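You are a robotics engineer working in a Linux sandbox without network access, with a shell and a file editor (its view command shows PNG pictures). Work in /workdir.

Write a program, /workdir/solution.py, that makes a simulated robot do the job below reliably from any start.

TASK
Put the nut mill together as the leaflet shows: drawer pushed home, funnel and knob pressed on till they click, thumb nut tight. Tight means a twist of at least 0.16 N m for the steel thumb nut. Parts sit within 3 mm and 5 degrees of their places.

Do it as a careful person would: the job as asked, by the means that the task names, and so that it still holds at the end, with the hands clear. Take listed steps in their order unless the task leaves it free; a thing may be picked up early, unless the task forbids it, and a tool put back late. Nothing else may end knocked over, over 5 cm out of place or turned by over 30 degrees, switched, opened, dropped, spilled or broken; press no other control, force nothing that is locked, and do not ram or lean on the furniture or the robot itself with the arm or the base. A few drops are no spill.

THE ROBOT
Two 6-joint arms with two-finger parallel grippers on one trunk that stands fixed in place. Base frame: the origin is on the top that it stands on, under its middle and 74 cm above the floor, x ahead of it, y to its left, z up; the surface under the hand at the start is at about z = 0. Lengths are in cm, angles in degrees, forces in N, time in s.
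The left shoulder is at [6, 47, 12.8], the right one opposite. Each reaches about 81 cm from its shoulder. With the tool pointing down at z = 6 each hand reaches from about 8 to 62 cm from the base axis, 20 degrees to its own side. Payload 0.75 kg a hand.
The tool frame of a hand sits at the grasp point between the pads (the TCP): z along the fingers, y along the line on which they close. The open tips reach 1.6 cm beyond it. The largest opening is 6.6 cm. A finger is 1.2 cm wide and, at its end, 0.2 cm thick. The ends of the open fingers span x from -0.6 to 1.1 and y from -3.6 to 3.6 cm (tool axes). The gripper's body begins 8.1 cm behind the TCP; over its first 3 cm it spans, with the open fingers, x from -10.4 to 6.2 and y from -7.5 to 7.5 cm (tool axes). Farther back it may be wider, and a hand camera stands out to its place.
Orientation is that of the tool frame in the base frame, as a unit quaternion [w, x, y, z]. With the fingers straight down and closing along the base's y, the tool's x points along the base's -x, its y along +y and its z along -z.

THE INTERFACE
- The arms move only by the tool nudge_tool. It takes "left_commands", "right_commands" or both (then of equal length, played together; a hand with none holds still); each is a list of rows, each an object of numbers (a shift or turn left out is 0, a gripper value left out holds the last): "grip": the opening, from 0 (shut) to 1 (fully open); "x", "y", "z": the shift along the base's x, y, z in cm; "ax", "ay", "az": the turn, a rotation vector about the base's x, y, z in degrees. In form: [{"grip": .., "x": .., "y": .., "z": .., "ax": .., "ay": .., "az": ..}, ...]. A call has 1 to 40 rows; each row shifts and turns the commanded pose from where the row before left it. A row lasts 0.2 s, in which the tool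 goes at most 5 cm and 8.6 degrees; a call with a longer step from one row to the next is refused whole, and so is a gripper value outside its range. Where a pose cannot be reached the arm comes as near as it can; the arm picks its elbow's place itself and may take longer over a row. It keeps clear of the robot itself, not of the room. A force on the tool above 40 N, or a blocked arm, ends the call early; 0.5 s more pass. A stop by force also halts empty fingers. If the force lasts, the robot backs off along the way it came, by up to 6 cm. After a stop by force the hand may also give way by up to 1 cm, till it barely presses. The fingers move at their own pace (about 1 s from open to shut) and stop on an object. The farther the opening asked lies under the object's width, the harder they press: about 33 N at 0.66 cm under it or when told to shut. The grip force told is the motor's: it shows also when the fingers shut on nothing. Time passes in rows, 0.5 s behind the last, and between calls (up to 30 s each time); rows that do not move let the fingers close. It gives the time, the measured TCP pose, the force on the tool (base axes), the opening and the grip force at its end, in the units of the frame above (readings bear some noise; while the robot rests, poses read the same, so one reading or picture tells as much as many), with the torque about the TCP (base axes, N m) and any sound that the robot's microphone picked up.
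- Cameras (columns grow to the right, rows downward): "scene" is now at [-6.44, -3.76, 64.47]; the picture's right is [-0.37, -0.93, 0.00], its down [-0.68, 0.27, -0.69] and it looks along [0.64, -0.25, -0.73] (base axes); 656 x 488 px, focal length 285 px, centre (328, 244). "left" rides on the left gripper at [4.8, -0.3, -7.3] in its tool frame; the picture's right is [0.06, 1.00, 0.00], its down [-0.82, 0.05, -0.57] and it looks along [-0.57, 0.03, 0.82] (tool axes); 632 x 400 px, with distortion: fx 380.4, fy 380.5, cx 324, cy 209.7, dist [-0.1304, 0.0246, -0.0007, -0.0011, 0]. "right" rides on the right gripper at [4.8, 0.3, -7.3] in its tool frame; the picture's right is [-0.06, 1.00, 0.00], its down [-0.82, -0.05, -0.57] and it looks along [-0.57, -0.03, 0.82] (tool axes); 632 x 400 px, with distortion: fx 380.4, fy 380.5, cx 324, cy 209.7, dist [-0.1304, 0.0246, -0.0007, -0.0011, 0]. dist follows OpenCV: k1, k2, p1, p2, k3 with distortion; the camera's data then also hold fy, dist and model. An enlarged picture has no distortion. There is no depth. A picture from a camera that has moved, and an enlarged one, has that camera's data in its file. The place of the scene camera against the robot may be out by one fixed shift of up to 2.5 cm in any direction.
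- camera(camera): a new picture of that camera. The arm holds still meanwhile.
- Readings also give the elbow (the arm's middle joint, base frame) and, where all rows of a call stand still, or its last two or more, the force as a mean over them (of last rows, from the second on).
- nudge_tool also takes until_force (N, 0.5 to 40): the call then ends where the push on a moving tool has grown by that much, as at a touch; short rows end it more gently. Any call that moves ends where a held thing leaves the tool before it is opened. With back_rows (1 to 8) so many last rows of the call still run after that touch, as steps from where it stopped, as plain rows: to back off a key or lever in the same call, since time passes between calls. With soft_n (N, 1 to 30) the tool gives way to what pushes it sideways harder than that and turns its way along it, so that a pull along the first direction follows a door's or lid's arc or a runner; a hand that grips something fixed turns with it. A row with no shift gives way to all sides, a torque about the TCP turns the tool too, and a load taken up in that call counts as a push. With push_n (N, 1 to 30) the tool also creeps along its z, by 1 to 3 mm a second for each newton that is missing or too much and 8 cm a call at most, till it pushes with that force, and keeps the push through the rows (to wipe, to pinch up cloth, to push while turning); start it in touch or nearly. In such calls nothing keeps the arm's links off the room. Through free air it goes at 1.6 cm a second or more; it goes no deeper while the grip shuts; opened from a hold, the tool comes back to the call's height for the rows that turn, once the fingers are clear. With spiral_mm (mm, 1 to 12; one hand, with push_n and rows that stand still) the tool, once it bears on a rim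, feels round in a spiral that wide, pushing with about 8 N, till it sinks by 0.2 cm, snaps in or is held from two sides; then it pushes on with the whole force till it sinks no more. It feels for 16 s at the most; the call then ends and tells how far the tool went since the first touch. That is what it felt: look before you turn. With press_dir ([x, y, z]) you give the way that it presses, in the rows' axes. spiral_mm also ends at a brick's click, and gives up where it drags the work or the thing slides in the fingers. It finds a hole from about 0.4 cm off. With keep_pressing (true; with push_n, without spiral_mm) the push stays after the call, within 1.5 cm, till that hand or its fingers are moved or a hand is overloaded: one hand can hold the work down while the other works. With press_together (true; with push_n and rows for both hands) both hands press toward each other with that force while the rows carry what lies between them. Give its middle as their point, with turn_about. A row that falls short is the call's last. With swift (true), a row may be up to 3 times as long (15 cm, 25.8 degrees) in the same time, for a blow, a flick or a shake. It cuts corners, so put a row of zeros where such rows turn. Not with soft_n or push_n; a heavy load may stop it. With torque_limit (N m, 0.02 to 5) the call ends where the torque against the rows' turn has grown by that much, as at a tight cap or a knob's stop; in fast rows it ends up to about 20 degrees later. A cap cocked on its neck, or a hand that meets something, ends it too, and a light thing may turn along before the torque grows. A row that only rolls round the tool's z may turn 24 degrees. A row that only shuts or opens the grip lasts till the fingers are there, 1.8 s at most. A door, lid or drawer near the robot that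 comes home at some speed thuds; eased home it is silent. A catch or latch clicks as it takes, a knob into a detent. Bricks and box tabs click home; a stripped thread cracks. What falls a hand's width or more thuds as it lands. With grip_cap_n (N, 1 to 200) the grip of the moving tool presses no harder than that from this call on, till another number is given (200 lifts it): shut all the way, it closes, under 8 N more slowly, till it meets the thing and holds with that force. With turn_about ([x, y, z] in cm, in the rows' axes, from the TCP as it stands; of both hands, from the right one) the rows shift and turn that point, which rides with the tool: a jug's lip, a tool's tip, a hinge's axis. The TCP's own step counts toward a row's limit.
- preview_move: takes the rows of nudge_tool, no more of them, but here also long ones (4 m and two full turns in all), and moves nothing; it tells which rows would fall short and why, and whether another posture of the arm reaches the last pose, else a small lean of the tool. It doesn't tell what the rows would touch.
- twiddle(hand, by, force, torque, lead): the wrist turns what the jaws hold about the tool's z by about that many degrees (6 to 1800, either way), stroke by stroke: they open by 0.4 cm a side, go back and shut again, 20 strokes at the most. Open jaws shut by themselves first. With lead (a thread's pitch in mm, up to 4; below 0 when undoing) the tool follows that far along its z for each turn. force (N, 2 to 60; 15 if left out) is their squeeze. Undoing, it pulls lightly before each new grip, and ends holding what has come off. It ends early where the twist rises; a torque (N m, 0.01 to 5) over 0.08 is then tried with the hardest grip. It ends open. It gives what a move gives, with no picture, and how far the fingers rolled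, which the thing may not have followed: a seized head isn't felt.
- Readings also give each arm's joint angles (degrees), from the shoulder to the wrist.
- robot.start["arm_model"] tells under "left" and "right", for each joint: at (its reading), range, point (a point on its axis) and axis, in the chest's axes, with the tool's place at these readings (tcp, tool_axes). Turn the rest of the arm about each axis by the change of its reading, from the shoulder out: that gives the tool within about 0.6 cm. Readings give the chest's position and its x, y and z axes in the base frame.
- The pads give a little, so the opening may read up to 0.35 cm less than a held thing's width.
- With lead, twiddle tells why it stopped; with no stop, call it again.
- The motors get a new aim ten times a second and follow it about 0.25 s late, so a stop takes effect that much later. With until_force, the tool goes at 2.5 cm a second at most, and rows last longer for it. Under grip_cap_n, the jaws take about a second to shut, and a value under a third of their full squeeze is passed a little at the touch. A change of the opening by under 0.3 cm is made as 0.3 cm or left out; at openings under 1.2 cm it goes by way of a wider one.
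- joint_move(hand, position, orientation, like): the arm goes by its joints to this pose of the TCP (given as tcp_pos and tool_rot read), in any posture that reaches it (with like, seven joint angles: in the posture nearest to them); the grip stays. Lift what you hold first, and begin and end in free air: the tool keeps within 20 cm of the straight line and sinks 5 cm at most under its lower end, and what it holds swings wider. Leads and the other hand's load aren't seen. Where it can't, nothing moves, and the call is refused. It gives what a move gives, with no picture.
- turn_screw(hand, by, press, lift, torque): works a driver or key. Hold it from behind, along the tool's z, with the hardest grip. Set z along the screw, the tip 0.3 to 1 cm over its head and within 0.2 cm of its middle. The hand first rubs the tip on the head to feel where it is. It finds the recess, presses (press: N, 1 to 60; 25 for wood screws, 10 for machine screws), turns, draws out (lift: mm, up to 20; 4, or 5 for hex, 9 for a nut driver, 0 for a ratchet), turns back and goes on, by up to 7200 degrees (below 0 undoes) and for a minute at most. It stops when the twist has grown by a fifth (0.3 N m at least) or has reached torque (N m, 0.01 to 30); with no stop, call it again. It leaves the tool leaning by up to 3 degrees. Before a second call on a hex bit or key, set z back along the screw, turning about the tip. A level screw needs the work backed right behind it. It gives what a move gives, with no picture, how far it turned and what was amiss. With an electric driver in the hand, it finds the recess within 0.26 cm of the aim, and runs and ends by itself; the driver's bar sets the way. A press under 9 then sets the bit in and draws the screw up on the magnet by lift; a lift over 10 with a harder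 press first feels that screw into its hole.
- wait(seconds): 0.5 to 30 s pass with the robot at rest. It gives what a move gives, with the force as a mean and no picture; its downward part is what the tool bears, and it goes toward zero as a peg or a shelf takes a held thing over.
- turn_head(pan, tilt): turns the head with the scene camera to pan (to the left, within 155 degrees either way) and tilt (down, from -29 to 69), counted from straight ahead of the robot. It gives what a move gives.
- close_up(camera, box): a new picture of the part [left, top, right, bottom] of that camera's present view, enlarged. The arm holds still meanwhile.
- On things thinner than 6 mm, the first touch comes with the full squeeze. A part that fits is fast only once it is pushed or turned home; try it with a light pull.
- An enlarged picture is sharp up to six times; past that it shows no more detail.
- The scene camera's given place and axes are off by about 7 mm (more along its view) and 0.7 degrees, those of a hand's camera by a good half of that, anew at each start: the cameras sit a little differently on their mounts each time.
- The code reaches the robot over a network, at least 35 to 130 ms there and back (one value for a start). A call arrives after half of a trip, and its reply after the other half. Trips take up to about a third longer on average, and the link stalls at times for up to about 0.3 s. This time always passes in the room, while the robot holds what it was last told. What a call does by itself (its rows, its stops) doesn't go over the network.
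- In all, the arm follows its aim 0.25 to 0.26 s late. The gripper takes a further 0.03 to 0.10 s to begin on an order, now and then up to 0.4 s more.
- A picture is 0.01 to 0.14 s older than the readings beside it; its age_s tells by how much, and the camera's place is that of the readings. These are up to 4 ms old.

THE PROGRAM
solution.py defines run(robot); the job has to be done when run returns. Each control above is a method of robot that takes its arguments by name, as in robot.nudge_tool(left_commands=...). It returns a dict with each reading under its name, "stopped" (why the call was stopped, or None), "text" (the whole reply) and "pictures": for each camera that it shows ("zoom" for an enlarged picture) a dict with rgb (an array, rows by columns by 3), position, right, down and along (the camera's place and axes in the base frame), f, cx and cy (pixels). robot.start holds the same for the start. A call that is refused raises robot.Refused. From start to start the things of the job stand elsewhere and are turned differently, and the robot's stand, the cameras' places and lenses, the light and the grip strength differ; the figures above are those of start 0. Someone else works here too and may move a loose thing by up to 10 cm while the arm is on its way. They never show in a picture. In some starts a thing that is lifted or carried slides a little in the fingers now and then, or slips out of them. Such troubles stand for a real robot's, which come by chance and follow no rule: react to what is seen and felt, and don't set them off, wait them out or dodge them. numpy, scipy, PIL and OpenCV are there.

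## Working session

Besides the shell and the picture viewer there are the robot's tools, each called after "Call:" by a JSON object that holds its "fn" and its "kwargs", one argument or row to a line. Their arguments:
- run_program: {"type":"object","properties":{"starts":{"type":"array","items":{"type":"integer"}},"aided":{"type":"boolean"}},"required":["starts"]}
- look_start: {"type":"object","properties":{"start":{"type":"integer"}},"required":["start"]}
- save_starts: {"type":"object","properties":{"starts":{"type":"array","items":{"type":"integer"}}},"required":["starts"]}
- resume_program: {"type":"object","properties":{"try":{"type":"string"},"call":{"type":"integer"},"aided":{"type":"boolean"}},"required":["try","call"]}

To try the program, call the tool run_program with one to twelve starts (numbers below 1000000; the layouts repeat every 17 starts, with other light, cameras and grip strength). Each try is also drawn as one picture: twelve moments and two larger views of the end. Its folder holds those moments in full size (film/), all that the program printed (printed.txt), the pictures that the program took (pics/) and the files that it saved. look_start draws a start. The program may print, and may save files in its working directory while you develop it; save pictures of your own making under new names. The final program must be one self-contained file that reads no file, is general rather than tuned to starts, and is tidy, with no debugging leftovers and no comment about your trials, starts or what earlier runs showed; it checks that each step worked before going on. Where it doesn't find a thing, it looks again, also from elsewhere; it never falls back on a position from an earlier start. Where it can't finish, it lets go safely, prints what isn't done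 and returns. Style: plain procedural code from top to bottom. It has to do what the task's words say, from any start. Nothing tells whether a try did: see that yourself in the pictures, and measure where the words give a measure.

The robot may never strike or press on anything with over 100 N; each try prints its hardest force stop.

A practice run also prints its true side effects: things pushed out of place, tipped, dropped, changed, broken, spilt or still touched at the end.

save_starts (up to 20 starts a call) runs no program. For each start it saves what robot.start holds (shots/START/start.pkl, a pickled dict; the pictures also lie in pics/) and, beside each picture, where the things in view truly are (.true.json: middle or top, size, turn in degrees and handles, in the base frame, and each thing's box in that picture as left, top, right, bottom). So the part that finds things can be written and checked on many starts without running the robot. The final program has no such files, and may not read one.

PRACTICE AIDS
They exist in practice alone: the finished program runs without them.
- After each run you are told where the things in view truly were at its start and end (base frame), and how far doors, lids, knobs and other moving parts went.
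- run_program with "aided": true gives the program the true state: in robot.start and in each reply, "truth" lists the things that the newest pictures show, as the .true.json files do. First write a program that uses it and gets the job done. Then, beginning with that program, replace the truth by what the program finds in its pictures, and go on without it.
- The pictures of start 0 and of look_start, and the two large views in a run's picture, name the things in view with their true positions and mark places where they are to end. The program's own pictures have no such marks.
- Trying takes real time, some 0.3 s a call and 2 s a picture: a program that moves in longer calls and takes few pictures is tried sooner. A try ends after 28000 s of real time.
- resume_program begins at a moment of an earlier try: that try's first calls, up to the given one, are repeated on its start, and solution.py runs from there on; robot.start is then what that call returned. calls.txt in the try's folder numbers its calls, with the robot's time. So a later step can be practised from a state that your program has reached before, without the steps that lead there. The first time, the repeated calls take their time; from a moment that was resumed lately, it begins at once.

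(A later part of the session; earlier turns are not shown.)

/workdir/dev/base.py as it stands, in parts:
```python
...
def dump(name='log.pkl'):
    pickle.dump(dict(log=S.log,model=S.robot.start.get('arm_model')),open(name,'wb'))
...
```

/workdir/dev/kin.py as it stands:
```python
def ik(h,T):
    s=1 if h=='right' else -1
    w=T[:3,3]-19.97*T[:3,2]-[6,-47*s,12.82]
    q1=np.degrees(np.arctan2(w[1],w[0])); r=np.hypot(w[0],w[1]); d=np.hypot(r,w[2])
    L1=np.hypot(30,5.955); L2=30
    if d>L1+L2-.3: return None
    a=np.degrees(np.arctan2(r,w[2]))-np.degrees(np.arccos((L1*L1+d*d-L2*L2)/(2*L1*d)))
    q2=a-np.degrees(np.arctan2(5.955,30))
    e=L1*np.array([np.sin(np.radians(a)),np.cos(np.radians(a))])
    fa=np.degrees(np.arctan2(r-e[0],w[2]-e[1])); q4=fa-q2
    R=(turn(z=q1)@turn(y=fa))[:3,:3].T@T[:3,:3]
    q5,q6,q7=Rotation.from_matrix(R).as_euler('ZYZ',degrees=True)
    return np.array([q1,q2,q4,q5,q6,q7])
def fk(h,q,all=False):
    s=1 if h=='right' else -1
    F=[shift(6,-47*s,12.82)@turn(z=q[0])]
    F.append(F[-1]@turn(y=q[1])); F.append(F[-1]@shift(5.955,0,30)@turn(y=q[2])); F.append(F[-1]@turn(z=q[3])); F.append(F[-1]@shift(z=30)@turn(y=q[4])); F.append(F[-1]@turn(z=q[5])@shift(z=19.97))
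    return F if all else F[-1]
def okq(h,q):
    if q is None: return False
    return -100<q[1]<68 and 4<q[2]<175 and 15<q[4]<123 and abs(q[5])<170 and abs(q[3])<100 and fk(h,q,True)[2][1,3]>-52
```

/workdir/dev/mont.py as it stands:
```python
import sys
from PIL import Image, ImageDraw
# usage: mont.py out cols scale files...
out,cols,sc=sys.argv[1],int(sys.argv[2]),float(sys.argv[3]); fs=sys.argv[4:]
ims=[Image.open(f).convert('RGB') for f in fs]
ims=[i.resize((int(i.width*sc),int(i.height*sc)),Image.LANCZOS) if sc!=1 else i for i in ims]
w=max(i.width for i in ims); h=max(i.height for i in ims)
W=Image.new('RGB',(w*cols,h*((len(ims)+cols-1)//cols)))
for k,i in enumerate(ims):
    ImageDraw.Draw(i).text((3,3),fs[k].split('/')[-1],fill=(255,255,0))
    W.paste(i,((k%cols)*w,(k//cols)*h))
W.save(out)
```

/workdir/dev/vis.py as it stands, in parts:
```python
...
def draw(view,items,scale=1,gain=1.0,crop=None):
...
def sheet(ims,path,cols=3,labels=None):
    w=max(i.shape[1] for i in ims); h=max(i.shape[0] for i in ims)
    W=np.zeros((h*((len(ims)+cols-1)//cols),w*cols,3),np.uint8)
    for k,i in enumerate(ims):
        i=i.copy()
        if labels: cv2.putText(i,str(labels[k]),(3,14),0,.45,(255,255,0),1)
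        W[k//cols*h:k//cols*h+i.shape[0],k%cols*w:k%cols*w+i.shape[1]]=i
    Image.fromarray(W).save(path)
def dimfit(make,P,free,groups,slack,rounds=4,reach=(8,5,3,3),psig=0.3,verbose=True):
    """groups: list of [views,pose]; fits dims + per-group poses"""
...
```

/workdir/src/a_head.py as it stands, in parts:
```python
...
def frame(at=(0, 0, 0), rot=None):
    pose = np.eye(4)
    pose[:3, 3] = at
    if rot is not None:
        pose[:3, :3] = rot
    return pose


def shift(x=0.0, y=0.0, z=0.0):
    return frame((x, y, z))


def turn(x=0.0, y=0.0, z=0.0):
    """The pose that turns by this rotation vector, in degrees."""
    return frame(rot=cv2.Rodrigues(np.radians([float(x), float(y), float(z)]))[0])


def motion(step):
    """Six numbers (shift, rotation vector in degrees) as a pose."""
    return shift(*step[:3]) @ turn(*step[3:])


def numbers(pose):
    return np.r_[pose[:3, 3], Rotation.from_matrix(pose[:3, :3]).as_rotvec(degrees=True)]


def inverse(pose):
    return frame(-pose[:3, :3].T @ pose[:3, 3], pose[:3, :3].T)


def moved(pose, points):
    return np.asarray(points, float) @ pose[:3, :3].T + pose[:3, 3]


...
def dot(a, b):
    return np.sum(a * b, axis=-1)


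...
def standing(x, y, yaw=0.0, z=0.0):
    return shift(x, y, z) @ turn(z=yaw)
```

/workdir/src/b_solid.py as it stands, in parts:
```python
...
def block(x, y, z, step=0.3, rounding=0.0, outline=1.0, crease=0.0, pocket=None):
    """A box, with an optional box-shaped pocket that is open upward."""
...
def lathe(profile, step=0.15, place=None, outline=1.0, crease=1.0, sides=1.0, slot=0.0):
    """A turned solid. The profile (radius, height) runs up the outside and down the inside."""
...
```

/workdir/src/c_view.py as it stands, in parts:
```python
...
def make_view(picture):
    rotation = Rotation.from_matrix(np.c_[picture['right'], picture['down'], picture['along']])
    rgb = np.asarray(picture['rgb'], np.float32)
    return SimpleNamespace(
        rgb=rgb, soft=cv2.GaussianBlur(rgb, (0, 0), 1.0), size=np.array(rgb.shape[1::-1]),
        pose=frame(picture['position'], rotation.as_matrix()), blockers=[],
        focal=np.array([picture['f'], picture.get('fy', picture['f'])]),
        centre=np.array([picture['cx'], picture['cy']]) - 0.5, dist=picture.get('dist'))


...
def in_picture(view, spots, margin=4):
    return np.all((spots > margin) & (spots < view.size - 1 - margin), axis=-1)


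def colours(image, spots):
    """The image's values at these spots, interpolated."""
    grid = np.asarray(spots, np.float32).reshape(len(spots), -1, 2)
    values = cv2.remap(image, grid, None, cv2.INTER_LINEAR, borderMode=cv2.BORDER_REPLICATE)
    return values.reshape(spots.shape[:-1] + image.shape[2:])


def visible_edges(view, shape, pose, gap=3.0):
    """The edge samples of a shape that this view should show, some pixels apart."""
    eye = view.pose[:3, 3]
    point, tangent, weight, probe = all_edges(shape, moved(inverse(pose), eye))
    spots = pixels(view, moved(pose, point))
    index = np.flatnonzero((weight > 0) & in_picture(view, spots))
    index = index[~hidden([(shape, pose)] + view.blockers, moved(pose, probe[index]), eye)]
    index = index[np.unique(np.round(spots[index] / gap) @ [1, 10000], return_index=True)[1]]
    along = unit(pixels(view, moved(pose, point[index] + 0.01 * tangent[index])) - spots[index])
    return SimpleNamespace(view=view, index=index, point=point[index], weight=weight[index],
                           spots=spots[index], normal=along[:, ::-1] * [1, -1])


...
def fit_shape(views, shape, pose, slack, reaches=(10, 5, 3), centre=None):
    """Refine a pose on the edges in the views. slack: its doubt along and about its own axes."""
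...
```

View /workdir/pics/a.png

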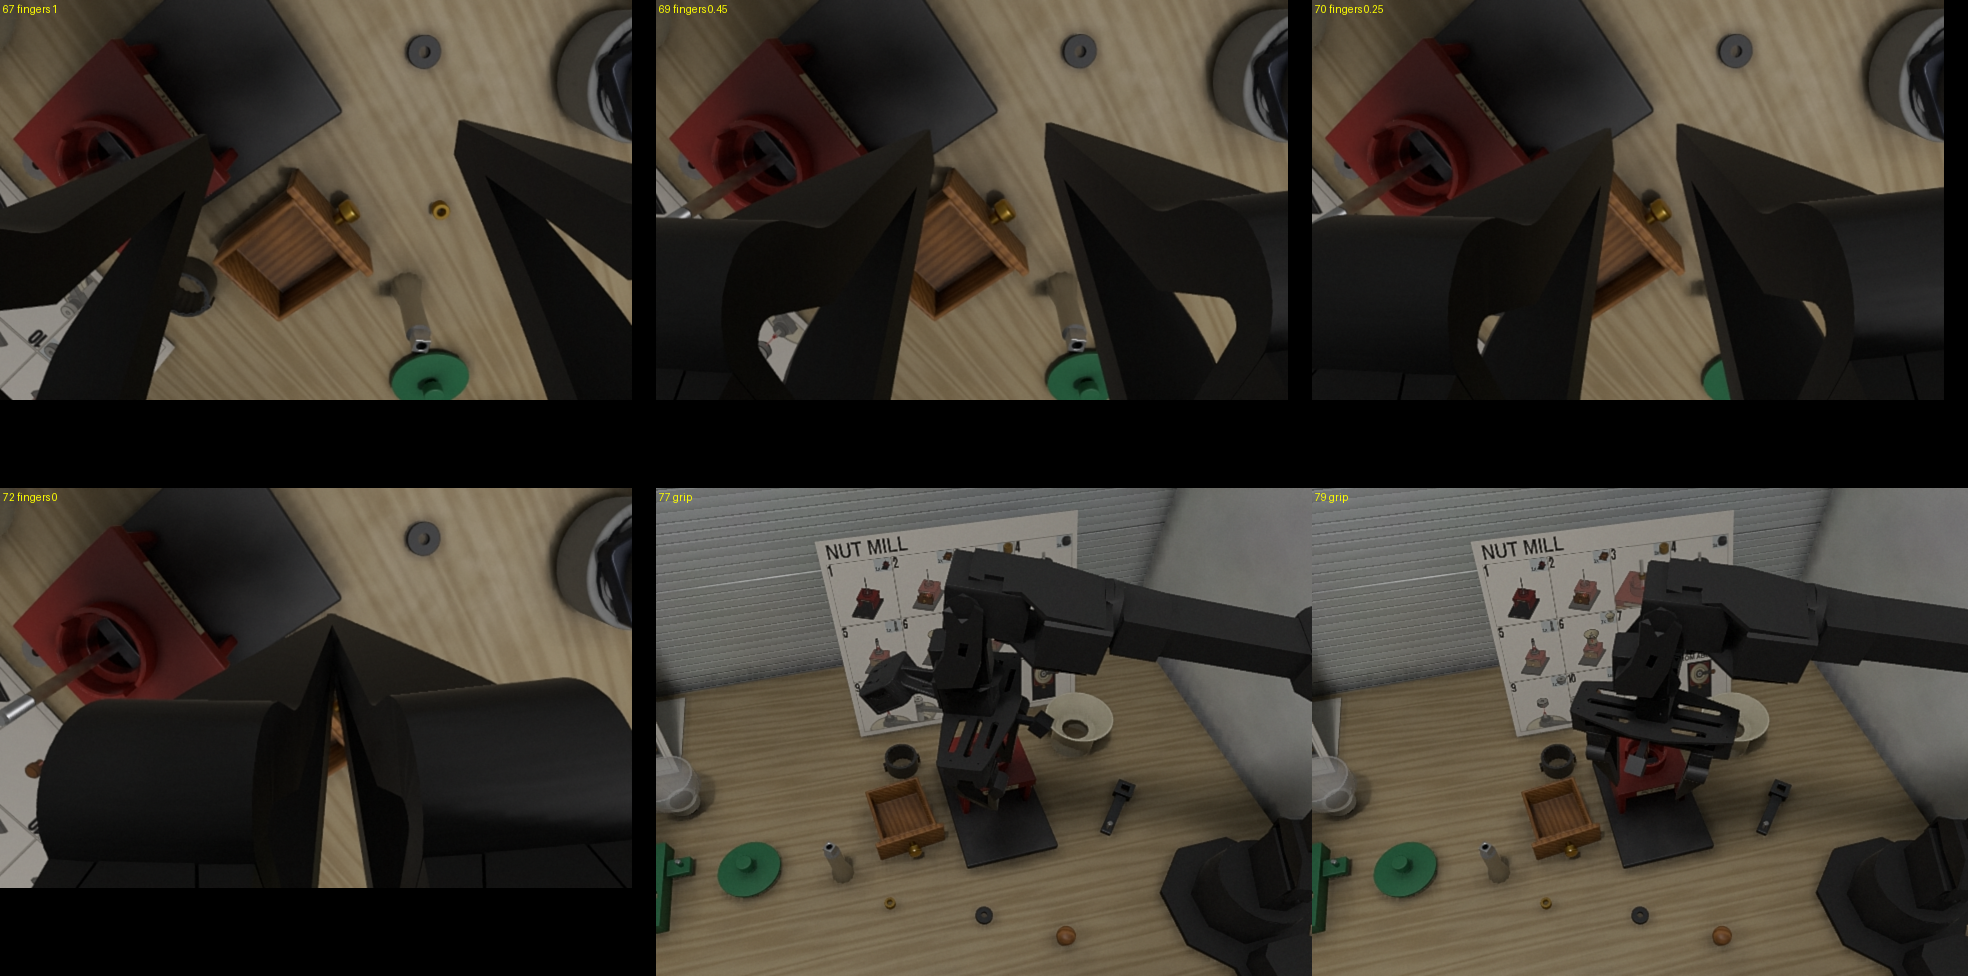

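```bash
cd /workdir; python3 - <<'EOF'
s=open('src/c_view.py').read()
s=s.replace("pose=frame(picture['position'], rotation.as_matrix()), blockers=[],","pose=frame(picture['position'], rotation.as_matrix()), blockers=[],\n        free=np.ones(rgb.shape[:2], np.float32),")
s=s.replace("index = np.flatnonzero((weight > 0) & in_picture(view, spots))","index = np.flatnonzero((weight > 0) & in_picture(view, spots) & (colours(view.free, spots) > 0.9))")
s+='''

def edge_field(view, shrink):
    """Per pixel of a reduced picture, the direction of the colour step as a doubled angle."""
    small = cv2.resize(view.rgb, None, fx=1 / shrink, fy=1 / shrink, interpolation=cv2.INTER_AREA)
    small = cv2.GaussianBlur(small, (0, 0), 0.8)
    gx, gy = (cv2.Sobel(small, cv2.CV_32F, *order, scale=0.25) for order in ((1, 0), (0, 1)))
    field = np.dstack([dot(gx, gx) - dot(gy, gy), 2 * dot(gx, gy)])
    power = dot(gx, gx) + dot(gy, gy)
    field /= (power + (6 + 0.1 * small.mean(2)) ** 2)[..., None]
    field *= cv2.resize(view.free, field.shape[1::-1])[..., None]
    return cv2.GaussianBlur(field, (0, 0), 1.0)


def slide_search(view, shape, poses, radius, shrink=2, keep=3):
    """Slide each pose's outline over the picture: the best (score, pose, pixel shift) found."""
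    reach = int(radius / shrink) + 1
    field = np.pad(edge_field(view, shrink), ((reach, reach), (reach, reach), (0, 0)))
    found = []
    for pose in poses:
        edges = visible_edges(view, shape, pose, gap=2.0 * shrink)
        score = np.zeros((2 * reach + 1, 2 * reach + 1), np.float32)
        nx, ny = edges.normal.T
        cells = np.round((edges.spots + 0.5) / shrink - 0.5).astype(int)
        for (x, y), a, b in zip(cells, edges.weight * (nx * nx - ny * ny), edges.weight * 2 * nx * ny):
            window = field[y:y + 2 * reach + 1, x:x + 2 * reach + 1]
            score += float(a) * window[..., 0] + float(b) * window[..., 1]
        score /= edges.weight.sum() + 5
        rows, columns = np.nonzero(score >= cv2.dilate(score, np.ones((5, 5))))
        for i in np.argsort(-score[rows, columns])[:keep]:
            found.append((score[rows[i], columns[i]], pose, shrink * np.array([columns[i] - reach, rows[i] - reach])))
    return sorted(found, key=lambda item: -item[0])[:keep]
'''
open('src/c_view.py','w').write(s)
EOF
cat > dev/fb2.py <<'EOF'
exec(open('dev/vis.py').read()); exec(open('dev/kin.py').read())
import time
P=dict(xb=7,by=7.5,bl=21.8,zb=1.2,tx=5.85,ty=6.04,zt=7.4,zu=6.1,wx=5.44,wo=5.66,wi=4.67,rc=3.32,ri=2.87,zc=9.35,zbr=6.4,rh=2.2,rs=.4,rt=.3,top=18.5,ch=.2,bx=.6,rb=.15,rr=.1,zh=6.4,wb=5.4,txb=5.85)
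def make(P):
    g=SimpleNamespace(**P)
    return [block((g.xb-g.bl,g.xb),(-g.by,g.by),(0,g.zb),rounding=g.rb),
      block((-g.tx,g.txb),(-g.ty,g.ty),(g.zu,g.zt),rounding=g.rr),
      block((-g.wx,g.wb),(g.wi,g.wo),(g.zb,g.zu),rounding=.1),
      block((-g.wx,g.wb),(-g.wo,-g.wi),(g.zb,g.zu),rounding=.1),
      block((g.wb-.8,g.wb),(-g.wi,g.wi),(g.zb,g.zu),outline=0),
      lathe([(g.rc,g.zt),(g.rc,g.zc),(g.ri,g.zc),(g.ri,g.zt)],slot=.7,crease=.3),
      lathe([(0,g.zt),(g.rs,g.zt),(g.rs,g.top-g.ch),(g.rt,g.top),(0,g.top)],step=.06)]
shape=make(P)
if __name__=='__main__':
  out={}
  for run,b in (('006_start0',(33.6,-17.5,-94)),('006_start4',(33.5,-16,-88)),('006_start13',(32.1,-17,-90))):
    L=pickle.load(open('runs/%s/log.pkl'%run,'rb'))['log']; B=standing(b[0],b[1],b[2]+90)@shift(3.9)
    for h in ('right','left'):
        es=[e for e in L if e['cam']==h and e['tag']=='body']
        mx=np.percentile([e['pic']['rgb'].max(2) for e in es],80,axis=0)
        mask=cv2.dilate((mx<55).astype(np.uint8),np.ones((9,9)))
        res=[]; t0=time.time()
        for e in es:
            v=make_view(e['pic']); v.free=1-mask.astype(np.float32)
            best=None
            for sc,pose,d in slide_search(v,shape,[B@turn(z=a) for a in (-3,0,3)],50,shrink=3):
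                loc=moved(inverse(v.pose),pose[:3,3]+[0,0,5]); dx=v.pose[:3,:3]@np.r_[d/v.focal*loc[2],0]
                f=fit_shape([v],shape,shift(*dx)@pose,[1,1,1,3,3,3],reaches=(12,8,5,3,3))
                if best is None or f.support>best.support: best=f
            res.append((e,v,best))
        print(run,h,time.time()-t0,np.array([r[2].support for r in res]).round(2))
        out[run,h]=(B,res)
  pickle.dump(out,open('dev/bodyfits.pkl','wb'))
EOF
python3 dev/fb2.py
```

```text
006_start0 right 7.9180076122283936 [0.91 0.92 0.94 0.74 0.94 0.91 0.93 0.91 0.76 0.82 0.78 0.92 0.87 0.82 0.79 0.95 0.88 0.87 0.7  0.76 0.77 0.93 0.94 0.83 0.8  0.88 0.95 0.88 0.91 0.94 0.83 0.78 0.93 0.9  0.81 0.88 0.92 0.82 0.76
 0.93 0.91 0.91 0.84 0.87 0.78]
006_start0 left 3.3742024898529053 [0.86 0.88 0.88 0.98 0.89 0.89 0.87 0.92 0.96 0.94 0.86 0.91 0.88 0.9  0.9  0.9  0.9  0.93 0.89 0.96]
006_start4 right 8.136504650115967 [0.91 0.93 0.86 0.8  0.92 0.98 0.82 0.81 0.93 0.79 0.8  0.87 0.95 0.77 0.81 0.94 0.77 0.83 0.94 0.9  0.96 0.98 0.94 0.95 0.92 0.79 0.97 0.85 0.87 0.93 0.85 0.76 0.79 0.92 0.92 0.95 0.75 0.88 0.8
 0.91 0.89 0.98 0.94 0.97 0.98]
006_start4 left 3.5681440830230713 [0.65 0.73 0.67 0.89 0.65 0.62 0.95 0.88 0.55 0.89 0.85 0.66 0.93 0.9  0.66 0.69 0.58 0.62 0.6  0.6 ]
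006_start13 right 8.37792158126831 [0.78 0.81 0.95 0.94 0.93 0.85 0.91 0.91 0.89 0.87 0.82 0.94 0.94 0.93 0.86 0.75 0.88 0.81 0.85 0.91 0.9  0.8  0.8  0.85 0.75 0.79 0.81 0.92 0.89 0.88 0.85 0.94 0.91 0.8  0.78 0.91 0.87 0.91 0.89
 0.84 0.94 0.82 0.94 0.77 0.89]
006_start13 left 3.463895797729492 [0.84 0.9  0.94 0.87 0.89 0.88 0.93 0.92 0.94 0.84 0.9  0.84 0.88 0.88 0.84 0.88 0.89 0.9  0.86 0.91]
```

```bash
cd /workdir; cat > dev/fb3.py <<'EOF'
__name__='x'
exec(open('dev/fb2.py').read())
D=pickle.load(open('dev/bodyfits.pkl','rb'))
groups=[[[v],f.pose] for k in D for e,v,f in D[k][1] if f.support>.72 and k[1]=='right']
P=dimfit(make,P,[k for k in P if k not in('by','rh','zh','zbr','bx','top')],groups[::2],[1,1,1,3,3,3],reach=(3,3,3),rounds=3,psig=.1)
r=D['006_start4','left'][1]; r2=D['006_start0','right'][1]
sheet([draw(v,[(shape,f.pose)]) for e,v,f in (r[1],r[5],r2[3],r2[8],r2[18],r2[0])],'pics/a.png',3)
EOF
python3 dev/fb3.py
```

```text
n 33387 inl 0.89 rms 0.44
xb=6.996(0.016), bl=21.781(0.015), zb=1.356(0.036), tx=5.796(0.008), ty=6.022(0.007), zt=7.477(0.026), zu=5.990(0.026), wx=5.434(0.019), wo=5.606(0.016), wi=4.642(0.022), rc=3.305(0.006), ri=2.925(0.005), zc=9.449(0.016), rs=0.399(0.002), rt=0.289(0.009), ch=0.264(0.037), rb=0.251(0.043), rr=0.188(0.035), wb=5.504(0.030), txb=5.836(0.010)
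```

View /workdir/pics/a.png

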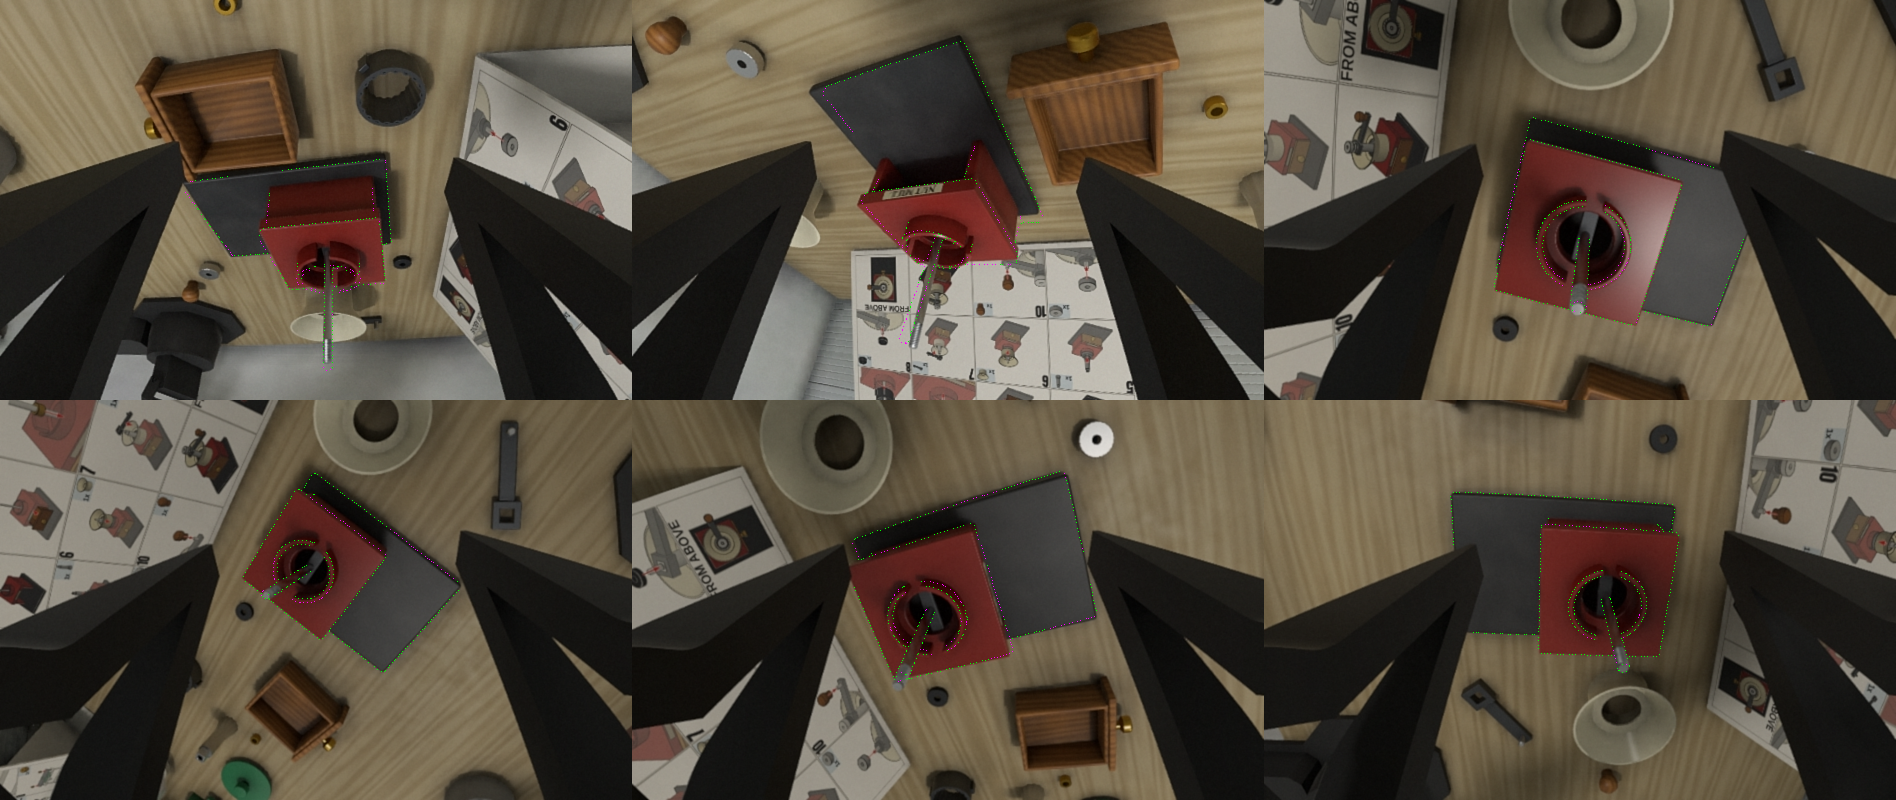

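```bash
cd /workdir; python3 - <<'EOF'
s=open('dev/fb2.py').read()
s=s.replace("P=dict(xb=7,by=7.5,bl=21.8,zb=1.2,tx=5.85,ty=6.04,zt=7.4,zu=6.1,wx=5.44,wo=5.66,wi=4.67,rc=3.32,ri=2.87,zc=9.35,zbr=6.4,rh=2.2,rs=.4,rt=.3,top=18.5,ch=.2,bx=.6,rb=.15,rr=.1,zh=6.4,wb=5.4,txb=5.85)",
"P=dict(xb=7,by=7.5,bl=21.8,zb=1.3,tx=5.8,ty=6.02,zt=7.45,zu=5.95,wx=5.44,wo=5.6,wi=4.62,rc=3.305,ri=2.92,zc=9.45,zbr=6.4,rh=2.2,rs=.4,rt=.3,top=18.5,ch=.2,bx=.6,rb=.25,rr=.19,zh=6.4,wb=5.5,txb=5.83)")
s=s.replace("""loc=moved(inverse(v.pose),pose[:3,3]+[0,0,5]); dx=v.pose[:3,:3]@np.r_[d/v.focal*loc[2],0]
                f=fit_shape([v],shape,shift(*dx)@pose,[1,1,1,3,3,3],reaches=(12,8,5,3,3))""",
"""sw=v.pose@turn(*np.degrees([-d[1]/v.focal[0],d[0]/v.focal[0],0]))@inverse(v.pose)
                f=fit_shape([v],shape,sw@pose,[2,2,2,5,5,5],reaches=(12,12,8,5,3,3))""")
s=s.replace("(-3,0,3)","(-6,-3,0,3,6)").replace("50,shrink=3)","50,shrink=3,keep=5)")
open('dev/fb2.py','w').write(s)
EOF
python3 dev/fb2.py | tr -d '\n' | sed 's/006_/\n/g' | cut -c1-200; echo
cat > dev/fb3.py <<'EOF'
__name__='x'
exec(open('dev/fb2.py').read())
D=pickle.load(open('dev/bodyfits.pkl','rb'))
groups=[[[v],f.pose] for k in D for e,v,f in D[k][1] if f.support>.8]
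P=dimfit(make,P,[k for k in P if k not in('by','rh','zh','zbr','bx','top')],groups[::2],[1,1,1,3,3,3],reach=(3,3,3),rounds=3,psig=.1)
EOF
python3 dev/fb3.py
cat > dev/fe.py <<'EOF'
exec(open('dev/vis.py').read()); exec(open('dev/kin.py').read())
D=pickle.load(open('dev/bodyfits.pkl','rb'))
def rpose(r,h):
    q=r[h+'_tool_rot']; return frame(r[h+'_tcp_pos'],Rotation.from_quat(q[1:]+q[:1]).as_matrix())
def torques(h,q):
    F=fk(h,q,True); G=np.zeros(6)
    masses=[(1,(2,0,20),.8),(2,(0,0,10),.8),(3,(0,0,25),.5),(4,(0,0,4),.15),(5,(-.5,0,-11),.8)]
    ax=[2,1,1,2,1,2]
    for j in range(6):
        for k,c,m in masses:
            if k>=j: G[j]+=np.cross(moved(F[k],c)-F[j][:3,3],[0,0,-m*9.81])@F[j][:3,ax[j]]/100
    return G
for (run,h),(B,res) in D.items():
    res=[r for r in res if r[2].support>.75]
    Ms=[inverse(rpose(e['r'],h))@v.pose for e,v,f in res]
    M=frame(np.mean([m[:3,3] for m in Ms],0),Rotation.from_matrix([m[:3,:3] for m in Ms]).mean().as_matrix())
    qs=[ik(h,v.pose@inverse(M)) for e,v,f in res]
    Gs=[torques(h,q) for q in qs]
    Q=[np.linalg.cholesky(f.know).T for e,v,f in res]
    def resid(x,raw=False):
        out=[]
        for (e,v,f),q,G,W in zip(res,qs,Gs,Q):
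            cam=fk(h,q+x[:6]+x[6:12]*G)@M@motion(x[12:18])
            d=numbers(inverse(f.pose)@v.pose@inverse(cam)@B@motion(x[18:24]))
            out.append(d if raw else d/[.03,.03,.06,.15,.15,.1])
        return np.array(out) if raw else np.r_[np.ravel(out),x/np.r_[[3]*6,[2]*6,[.5]*3,[.5]*3,[.05]*3,.02,.02,.3]]
    s=least_squares(resid,np.zeros(24),loss='soft_l1'); r=resid(s.x,True)
    sd=np.sqrt(np.diag(np.linalg.inv(s.jac.T@s.jac)))
    print(run,h,len(res),'mount',numbers(M),'\n off',s.x[:6],sd[:6].round(2),'\n sag',s.x[6:12],sd[6:12].round(2),'\n cam',s.x[12:18],sd[12:18].round(2),'\n body',s.x[18:],'\n mad',np.median(abs(r),0)*1.48,'rms',r.std(0), '\n G',np.mean(Gs,0),np.std(Gs,0))
EOF
python3 dev/fe.py
```

```text
start0 right 13.098670482635498 [0.92 0.9  0.95 0.91 0.94 0.94 0.94 0.91 0.76 0.84 0.8  0.91 0.87 0.82 0.81 0.97 0.93 0.88 0.78 0.86 0.78 0.93 0.95 0.85 0.81 0.87 0.99 0.87 0.95 0.92 0.84 0.79 0.91 0.
start0 left 5.810597658157349 [0.87 0.86 0.9  0.96 0.9  0.87 0.87 0.92 0.95 0.93 0.86 0.89 0.88 0.86 0.9  0.9  0.87 0.93 0.88 0.95]
start4 right 14.646389484405518 [0.93 0.91 0.87 0.82 0.84 0.98 0.82 0.75 0.91 0.89 0.79 0.85 0.95 0.78 0.82 0.97 0.78 0.82 0.98 0.9  0.97 0.98 0.94 0.93 0.91 0.8  0.97 0.87 0.89 0.93 0.86 0.79 0.79 0.
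start4 left 5.948620557785034 [0.89 0.89 0.84 0.87 0.87 0.78 0.95 0.88 0.96 0.9  0.84 0.89 0.92 0.88 0.93 0.94 0.95 0.9  0.94 0.94]
start13 right 14.084393978118896 [0.76 0.89 0.95 0.96 0.95 0.86 0.9  0.91 0.86 0.87 0.82 0.96 0.95 0.93 0.86 0.78 0.88 0.83 0.91 0.94 0.88 0.85 0.81 0.83 0.77 0.85 0.86 0.85 0.87 0.9  0.84 0.96 0.92 0
start13 left 5.97516131401062 [0.83 0.89 0.94 0.86 0.9  0.87 0.91 0.91 0.93 0.84 0.9  0.82 0.88 0.87 0.84 0.89 0.89 0.9  0.83 0.87]

n 42773 inl 0.89 rms 0.44
xb=6.969(0.012), bl=21.782(0.013), zb=1.368(0.030), tx=5.804(0.007), ty=6.009(0.006), zt=7.474(0.020), zu=6.027(0.020), wx=5.453(0.014), wo=5.591(0.014), wi=4.641(0.017), rc=3.293(0.005), ri=2.913(0.005), zc=9.425(0.013), rs=0.396(0.002), rt=0.279(0.008), ch=0.219(0.025), rb=0.275(0.035), rr=0.184(0.030), wb=5.489(0.018), txb=5.813(0.008)
006_start0 right 45 mount [  4.766   0.25   -7.424 -26.87  -28.501  90.172] 
 off [ 1.189  0.116  0.737 -2.457 -1.889  1.607] [0.19 0.15 0.48 0.02 0.08 0.52] 
 sag [ 0.    -0.003 -0.153  0.222  0.138  0.154] [2.   0.01 0.09 0.15 0.16 1.83] 
 cam [-0.282  0.038 -0.424 -0.128 -0.212 -0.064] [0.05 0.05 0.08 0.03 0.3  0.42] 
 body [0.446 0.059 0.132 0.007 0.068 0.477] 
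 mad [0.042 0.03  0.06  0.076 0.142 0.098] rms [0.051 0.047 0.089 0.104 0.157 0.15 ] 
 G [ 0.     6.58   4.661  0.027 -0.038  0.   ] [0.    1.573 0.132 0.141 0.094 0.004]
006_start0 left 20 mount [  4.826  -0.371  -7.273 -28.101 -26.449  83.584] 
 off [ 1.286 -0.28   0.06  -2.346  0.965  0.188] [0.06 0.2  0.68 0.03 0.09 0.51] 
 sag [-0.    -0.005  0.073 -0.134 -0.334  0.236] [2.   0.01 0.13 0.14 0.38 1.89] 
 cam [ 0.093 -0.071 -0.254  0.507 -0.036 -0.029] [0.08 0.06 0.06 0.06 0.29 0.41] 
 body [-0.029  0.038 -0.016 -0.004 -0.     0.67 ] 
 mad [0.045 0.044 0.025 0.155 0.116 0.1  ] rms [0.052 0.046 0.035 0.143 0.145 0.092] 
 G [ 0.     9.174  4.925 -0.01   0.213 -0.001] [0.    1.394 0.146 0.207 0.052 0.006]
006_start4 right 45 mount [  4.788   0.257  -7.426 -26.863 -28.552  90.148] 
 off [ 0.138  0.159  0.002 -0.236 -0.36   2.223] [0.07 0.12 0.3  0.02 0.07 0.52] 
 sag [-0.    -0.001  0.004  0.111  0.133 -1.763] [2.   0.01 0.05 0.11 0.11 2.14] 
 cam [-0.186  0.377  0.447  0.392 -0.219 -0.063] [0.05 0.04 0.05 0.04 0.3  0.43] 
 body [-0.012 -0.002  0.034  0.013  0.147 -0.223] 
 mad [0.036 0.022 0.06  0.112 0.117 0.085] rms [0.073 0.053 0.08  0.202 0.374 0.296] 
 G [ 0.     6.392  4.639 -0.053  0.026 -0.   ] [0.    2.126 0.224 0.155 0.131 0.006]
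006_start4 left 20 mount [  4.88   -0.301  -7.303 -28.161 -26.55   83.499] 
 off [-0.365  1.659  0.901  3.334  1.871  1.438] [0.08 0.32 0.61 0.05 0.11 0.87] 
 sag [ 0.    -0.062 -0.238 -0.508  0.069  1.188] [2.   0.02 0.11 0.27 0.35 2.4 ] 
 cam [ 0.029 -0.306  0.445  0.121  0.798  0.465] [0.11 0.09 0.07 0.1  0.5  0.7 ] 
 body [-0.022  0.294 -0.023 -0.01   0.007 -0.099] 
 mad [0.04  0.04  0.048 0.086 0.171 0.091] rms [0.157 0.082 0.106 0.125 0.196 0.299] 
 G [ 0.     9.224  4.906 -0.019  0.217 -0.002] [0.    1.076 0.211 0.17  0.083 0.004]
006_start13 right 45 mount [  4.811   0.278  -7.38  -26.867 -28.483  90.225] 
 off [ 0.324 -0.127  0.025 -0.877 -0.681  0.13 ] [0.1  0.14 0.38 0.03 0.08 0.52] 
 sag [0.    0.007 0.062 0.111 0.075 1.054] [2.   0.01 0.07 0.13 0.13 2.02] 
 cam [-0.196  0.24  -0.221 -0.162 -0.165 -0.088] [0.05 0.04 0.06 0.03 0.3  0.42] 
 body [-0.029 -0.044  0.025  0.014  0.119  0.159] 
 mad [0.021 0.023 0.052 0.117 0.107 0.096] rms [0.044 0.05  0.092 0.222 0.093 0.181] 
 G [ 0.     6.414  4.651 -0.02  -0.032  0.   ] [0.    2.03  0.168 0.127 0.101 0.005]Traceback (most recent call last):
  File "/workdir/dev/fe.py", line 18, in <module>
    Gs=[torques(h,q) for q in qs]
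        ~~~~~~~^^^^^
  File "/workdir/dev/fe.py", line 6, in torques
    F=fk(h,q,True); G=np.zeros(6)
  File "<string>", line 16, in fk
TypeError: 'NoneType' object is not subscriptable
```

```bash
cd /workdir
sed -i 's/if d>L1+L2-.3: return None/if d>L1+L2-.01: return None/' dev/kin.py
cat > dev/cal0.py <<'EOF'
exec(open('dev/vis.py').read()); exec(open('dev/kin.py').read())
def rpose(r,h):
    q=r[h+'_tool_rot']; return frame(r[h+'_tcp_pos'],Rotation.from_quat(q[1:]+q[:1]).as_matrix())
def calib(B,res,h):
    res=[r for r in res if r[2].support>.75]
    Ms=[inverse(rpose(e['r'],h))@v.pose for e,v,f in res]
    M=frame(np.mean([m[:3,3] for m in Ms],0),Rotation.from_matrix([m[:3,:3] for m in Ms]).mean().as_matrix())
    res=[r for r in res if ik(h,r[1].pose@inverse(M)) is not None]
    qs=[ik(h,v.pose@inverse(M)) for e,v,f in res]
    qr=np.array([np.array(e['r'][h+'_joint angles'])[[0,1,3,4,5,6]] for e,v,f in res])*([1]*6 if h=='right' else [-1,1,1,-1,1,-1])
    print('ik-reading',(qs-qr).mean(0),(qs-qr).std(0))
    def resid(x,raw=False):
        out=[]
        for (e,v,f),q in zip(res,qs):
            cam=motion(x[12:18])@fk(h,q+x[:6])@M@motion(x[6:12])
            d=numbers(inverse(f.pose)@v.pose@inverse(cam)@B)
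            out.append(d if raw else d/[.03,.03,.06,.15,.15,.1])
        return np.array(out) if raw else np.r_[np.ravel(out),x/np.r_[[3]*6,[.5]*3,[.5]*3,[.2]*3,.2,.2,.3]]
    s=least_squares(resid,np.zeros(18),loss='soft_l1'); x=s.x
    print(h,x,np.median(abs(resid(x,True)),0)*1.48)
    return M,x
if __name__=='__main__':
    D=pickle.load(open('dev/bodyfits.pkl','rb'))
    C={k:calib(*D[k],k[1]) for k in D}
    pickle.dump(C,open('dev/cal.pkl','wb'))
def calview(e,C):
    v=make_view(e['pic']); h=e['cam']; M,x=C
    q=ik(h,v.pose@inverse(M))
    if q is None: q=np.array(e['r'][h+'_joint angles'])[[0,1,3,4,5,6]]*([1]*6 if h=='right' else [-1,1,1,-1,1,-1])
    v.pose=motion(x[12:18])@fk(h,q+x[:6])@M@motion(x[6:12]); return v
EOF
python3 dev/cal0.py
cat > dev/parts.py <<'EOF'
def mk_bush(P):
    g=SimpleNamespace(**P); return [lathe([(g.ri,0),(g.ro-g.c,0),(g.ro,g.c),(g.ro,g.h-g.c),(g.ro-g.c,g.h),(g.ri,g.h)],step=.04)]
def mk_ring(P):
    g=SimpleNamespace(**P); return [lathe([(g.rb,0),(g.ro,0),(g.ro,g.h),(g.ri,g.h)],step=.08)]+[block(x,(-g.lw,g.lw),(g.l0,g.l1),step=.08,crease=1) for x in ((2.7,g.lx),(-g.lx,-2.7))]
def mk_cone(P):
    g=SimpleNamespace(**P); return [lathe([(0,0),(g.r0,0),(g.r1,g.z1),(g.r1,g.z2),(0,g.z2)],step=.08),block((-g.s,g.s),(-g.s,g.s),(g.z2,g.h),step=.06,rounding=g.c,crease=.5),lathe([(0,g.h),(g.ri,g.h),(0,g.h+.01)],step=.04,sides=0)]
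def mk_crank(P):
    g=SimpleNamespace(**P); return [block((-g.a,g.a),(-g.a,g.a),(0,g.h),step=.1,rounding=g.c,crease=.5,pocket=((-g.s,g.s),(-g.s,g.s),(0,g.h))),block((g.a,g.l),(-g.w,g.w),(g.z0,g.t),step=.1,rounding=g.c2,crease=.3),lathe([(0,g.t),(g.pr,g.t),(g.pr,g.ph-g.pc),(g.pr-g.pd,g.ph),(0,g.ph)],step=.05,place=shift(g.px))]
def mk_funnel(P):
    g=SimpleNamespace(**P); return [lathe([(g.r0-.3,0),(g.r0,0),(g.r0,g.z1),(g.rt,g.h),(g.ru,g.h),(g.r2,g.z2),(g.ri,g.z2),(g.ri,g.z2-g.th),(g.r0-.3,g.z2-g.th)],step=.12)]
def mk_knob(P):
    g=SimpleNamespace(**P); return [lathe([(0,0),(g.r0,0),(g.r0,g.z0),(g.r1,g.z1),(g.r2,g.z2),(g.r3,g.z3),(g.r4,g.h),(0,g.h)],step=.05,crease=0)]
def mk_drawer(P):
    g=SimpleNamespace(**P); return [block((-g.ft,0),(-g.fw,g.fw),(g.f0,g.fh),step=.15,rounding=g.c,crease=.3),block((0,g.l),(-g.w,g.w),(0,g.h),step=.15,rounding=g.c2,crease=.3,pocket=((g.t0,g.l-g.t),(g.t-g.w,g.w-g.t),(.5,g.h))),
        lathe([(0,g.ft),(g.ks,g.ft),(g.ks,g.k0),(g.kr,g.k0),(g.kr,g.k1-.1),(g.kr-.1,g.k1),(0,g.k1)],step=.08,place=shift(z=g.kz)@turn(y=-90))]
PARTS=dict(
 bush=(mk_bush,dict(ri=.47,ro=.8,h=1,c=.06)),
 washer=(mk_bush,dict(ri=.45,ro=1.3,h=.8,c=.05)),
 nut=(mk_bush,dict(ri=.42,ro=1.49,h=1.6,c=.05)),
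 ring=(mk_ring,dict(rb=1.9,ro=2.75,h=3,ri=2.4,lw=.4,l0=.3,l1=2.2,lx=3.25)),
 cone=(mk_cone,dict(r0=1.6,r1=1.1,z1=2.5,z2=7.4,s=.7,h=8.65,c=.08,ri=.46)),
 crank=(mk_crank,dict(a=1.5,h=1.2,c=.08,s=.76,l=9.6,w=.85,z0=0,t=1,c2=.1,pr=.4,ph=2.2,pc=.15,pd=.1,px=8.7)),
 funnel=(mk_funnel,dict(r0=3.5,z1=3.4,rt=5.7,h=6.4,ru=5.45,r2=3.1,z2=3.4,ri=2.2,th=.2)),
 knob=(mk_knob,dict(r0=.9,z0=1,r1=1.2,z1=1.7,r2=1.35,z2=2.3,r3=1.2,z3=2.85,r4=.75,h=3.2)),
 drawer=(mk_drawer,dict(ft=.8,fw=5.4,f0=0,fh=4.5,c=.2,l=10,w=4.45,h=4.2,c2=.15,t0=.5,t=.6,ks=.45,k0=1.8,kr=1.,k1=2.9,kz=2.25)))
EOF
cat > dev/fp.py <<'EOF'
__name__='x'
exec(open('dev/cal0.py').read()); exec(open('dev/parts.py').read())
C=pickle.load(open('dev/cal.pkl','rb')); L=pickle.load(open('runs/005_start0/log.pkl','rb'))['log']
T=dict(drawer=standing(28.9,3.1,-10)@shift(-3.55),ring=standing(47.5,10.5,-2),bush=standing(32.3,13.6),cone=standing(37.2,14.95,-84),crank=standing(25.3,-36.6,124)@shift(-4.05),washer=standing(43.5,-4.6),funnel=standing(40.2,-34.2),knob=standing(39.2,-48.7),nut=standing(19.1,-26.2))
ims=[];lab=[]
for n in sys.argv[1:]:
    mk,P=PARTS[n]; groups=[]
    for e in L:
        if e['tag']==n and e['box'] is not None and e['cam']!='scene':
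            v=calview(e,C['006_start0',e['cam']])
            best=None
            for sc,pose,d in slide_search(v,mk(P),[T[n]@turn(z=a) for a in ((0,180) if n=='crank' else (0,))],70,shrink=3):
                sw=v.pose@turn(*np.degrees([-d[1]/v.focal[0],d[0]/v.focal[0],0]))@inverse(v.pose)
                p=frame(moved(sw,pose[:3,3]),pose[:3,:3])
                f=fit_shape([v],mk(P),p,[.3,.3,.01,.1,.1,2],reaches=(10,6))
                if best is None or f.support>best.support: best=f
            groups.append([[v],best.pose]); print(n,best.pose[:3,3]-T[n][:3,3],round(best.support,2))
    P=dimfit(mk,P,list(P),groups,[.2,.2,.05,.15,.15,2],reach=(12,10,8,5,3,3),rounds=6,psig=.2)
    for g in groups[:4]: ims.append(draw(g[0][0],[(mk(P),g[1])],scale=2,gain=1.5,crop=440))
    while len(ims)%4: ims.append(ims[-1]*0)
sheet(ims,'pics/a.png',4)
EOF
python3 dev/fp.py drawer ring cone crank
```

```text
ik-reading [-0.088  0.017  0.003 -0.    -0.035 -0.041] [0.06  0.102 0.173 0.079 0.107 0.09 ]
right [ 1.254  0.115 -0.125 -2.427 -1.817  1.66  -0.284  0.074 -0.471 -0.129 -0.176 -0.042 -0.275  0.205 -0.357 -0.11  -0.091 -0.492] [0.043 0.03  0.051 0.072 0.113 0.102]
ik-reading [-0.04  -0.06   0.167 -0.026 -0.103 -0.076] [0.04  0.129 0.219 0.094 0.106 0.092]
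left [ 1.231 -0.397  0.509 -2.346  0.967  0.283  0.17  -0.142 -0.256  0.458 -0.087 -0.069  0.297  0.21   0.055 -0.004 -0.038 -0.507] [0.068 0.04  0.028 0.174 0.138 0.101]
ik-reading [-0.05  -0.034  0.079 -0.072  0.    -0.005] [0.059 0.101 0.158 0.093 0.093 0.096]
right [ 0.273  0.148  0.044 -0.211 -0.35   2.265 -0.196  0.434  0.367  0.411 -0.188 -0.044  0.082 -0.147 -0.276 -0.041 -0.229  0.123] [0.039 0.023 0.054 0.131 0.089 0.091]
ik-reading [-0.019 -0.051  0.129  0.013 -0.106 -0.048] [0.055 0.083 0.211 0.124 0.139 0.08 ]
left [-0.188  0.775  0.084  3.275  2.038  1.247  0.192 -0.502  0.524  0.098  0.528  0.332  0.042 -0.597  0.027  0.095 -0.386 -0.136] [0.046 0.028 0.063 0.099 0.113 0.108]
ik-reading [-0.017 -0.084  0.151  0.038 -0.033  0.043] [0.037 0.06  0.097 0.066 0.066 0.059]
right [ 0.177 -0.054  0.364 -0.825 -0.704  0.16  -0.2    0.296 -0.31  -0.148 -0.146 -0.075 -0.005  0.101 -0.239 -0.042 -0.231  0.013] [0.03  0.027 0.037 0.123 0.088 0.097]
ik-reading [ 0.009 -0.092  0.214 -0.009 -0.108 -0.031] [0.041 0.166 0.312 0.086 0.155 0.075]
left [-0.12   0.389 -0.537 -1.261 -1.177  1.066  0.236 -0.3    0.359  0.027  0.445  0.282 -0.142  0.138 -0.231 -0.084 -0.177  0.396] [0.024 0.024 0.063 0.101 0.143 0.128]
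drawer [-0.043  0.063 -0.048] 0.75
drawer [-0.019  0.276  0.001] 0.85
drawer [-0.062  0.102  0.007] 0.9
drawer [ 0.054  0.051 -0.138] 0.64
n 2210 inl 0.89 rms 0.54
ft=0.729(0.029), fw=5.398(0.027), f0=0.022(0.056), fh=4.516(0.046), c=0.106(0.065), l=10.116(0.030), w=4.477(0.016), h=4.324(0.043), c2=0.201(0.050), t0=0.575(0.020), t=0.512(0.018), ks=0.518(0.030), k0=1.854(0.025), kr=0.972(0.021), k1=2.837(0.025), kz=2.515(0.046)
ring [ 0.01   0.07  -0.002] 0.54
ring [ 0.011  0.048 -0.083] 0.62
ring [-0.076 -0.055 -0.038] 0.49
ring [ 0.104  0.018 -0.046] 0.54
n 2410 inl 0.85 rms 0.5
rb=1.889(0.009), ro=2.823(0.005), h=2.997(0.010), ri=2.444(0.005), lw=0.417(0.009), l0=0.381(0.035), l1=2.010(0.022), lx=3.263(0.009)
cone [-0.003  0.073 -0.03 ] 0.66
cone [-0.051  0.149 -0.099] 0.65
cone [-0.117 -0.01  -0.093] 0.69
cone [ 0.122  0.087 -0.102] 0.64
n 1175 inl 0.89 rms 0.53
r0=1.727(0.012), r1=1.111(0.004), z1=2.820(0.085), z2=7.227(0.024), s=0.692(0.022), h=8.671(0.030), c=0.028(0.084), ri=0.460(0.200)
crank [ 0.254 -0.555  0.161] 0.42
crank [ 1.467 -2.706  0.494] 0.54
crank [ 0.266 -0.486 -0.103] 0.36
crank [-0.028 -0.027  0.091] 0.42
n 1596 inl 0.52 rms 0.52
a=1.195(0.037), h=1.166(0.080), c=0.183(0.136), s=0.773(0.030), l=9.605(0.058), w=0.876(0.019), z0=-0.035(0.087), t=1.090(0.081), c2=0.235(0.081), pr=0.472(0.020), ph=2.210(0.096), pc=0.103(0.090), pd=0.154(0.031), px=8.719(0.054)
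```

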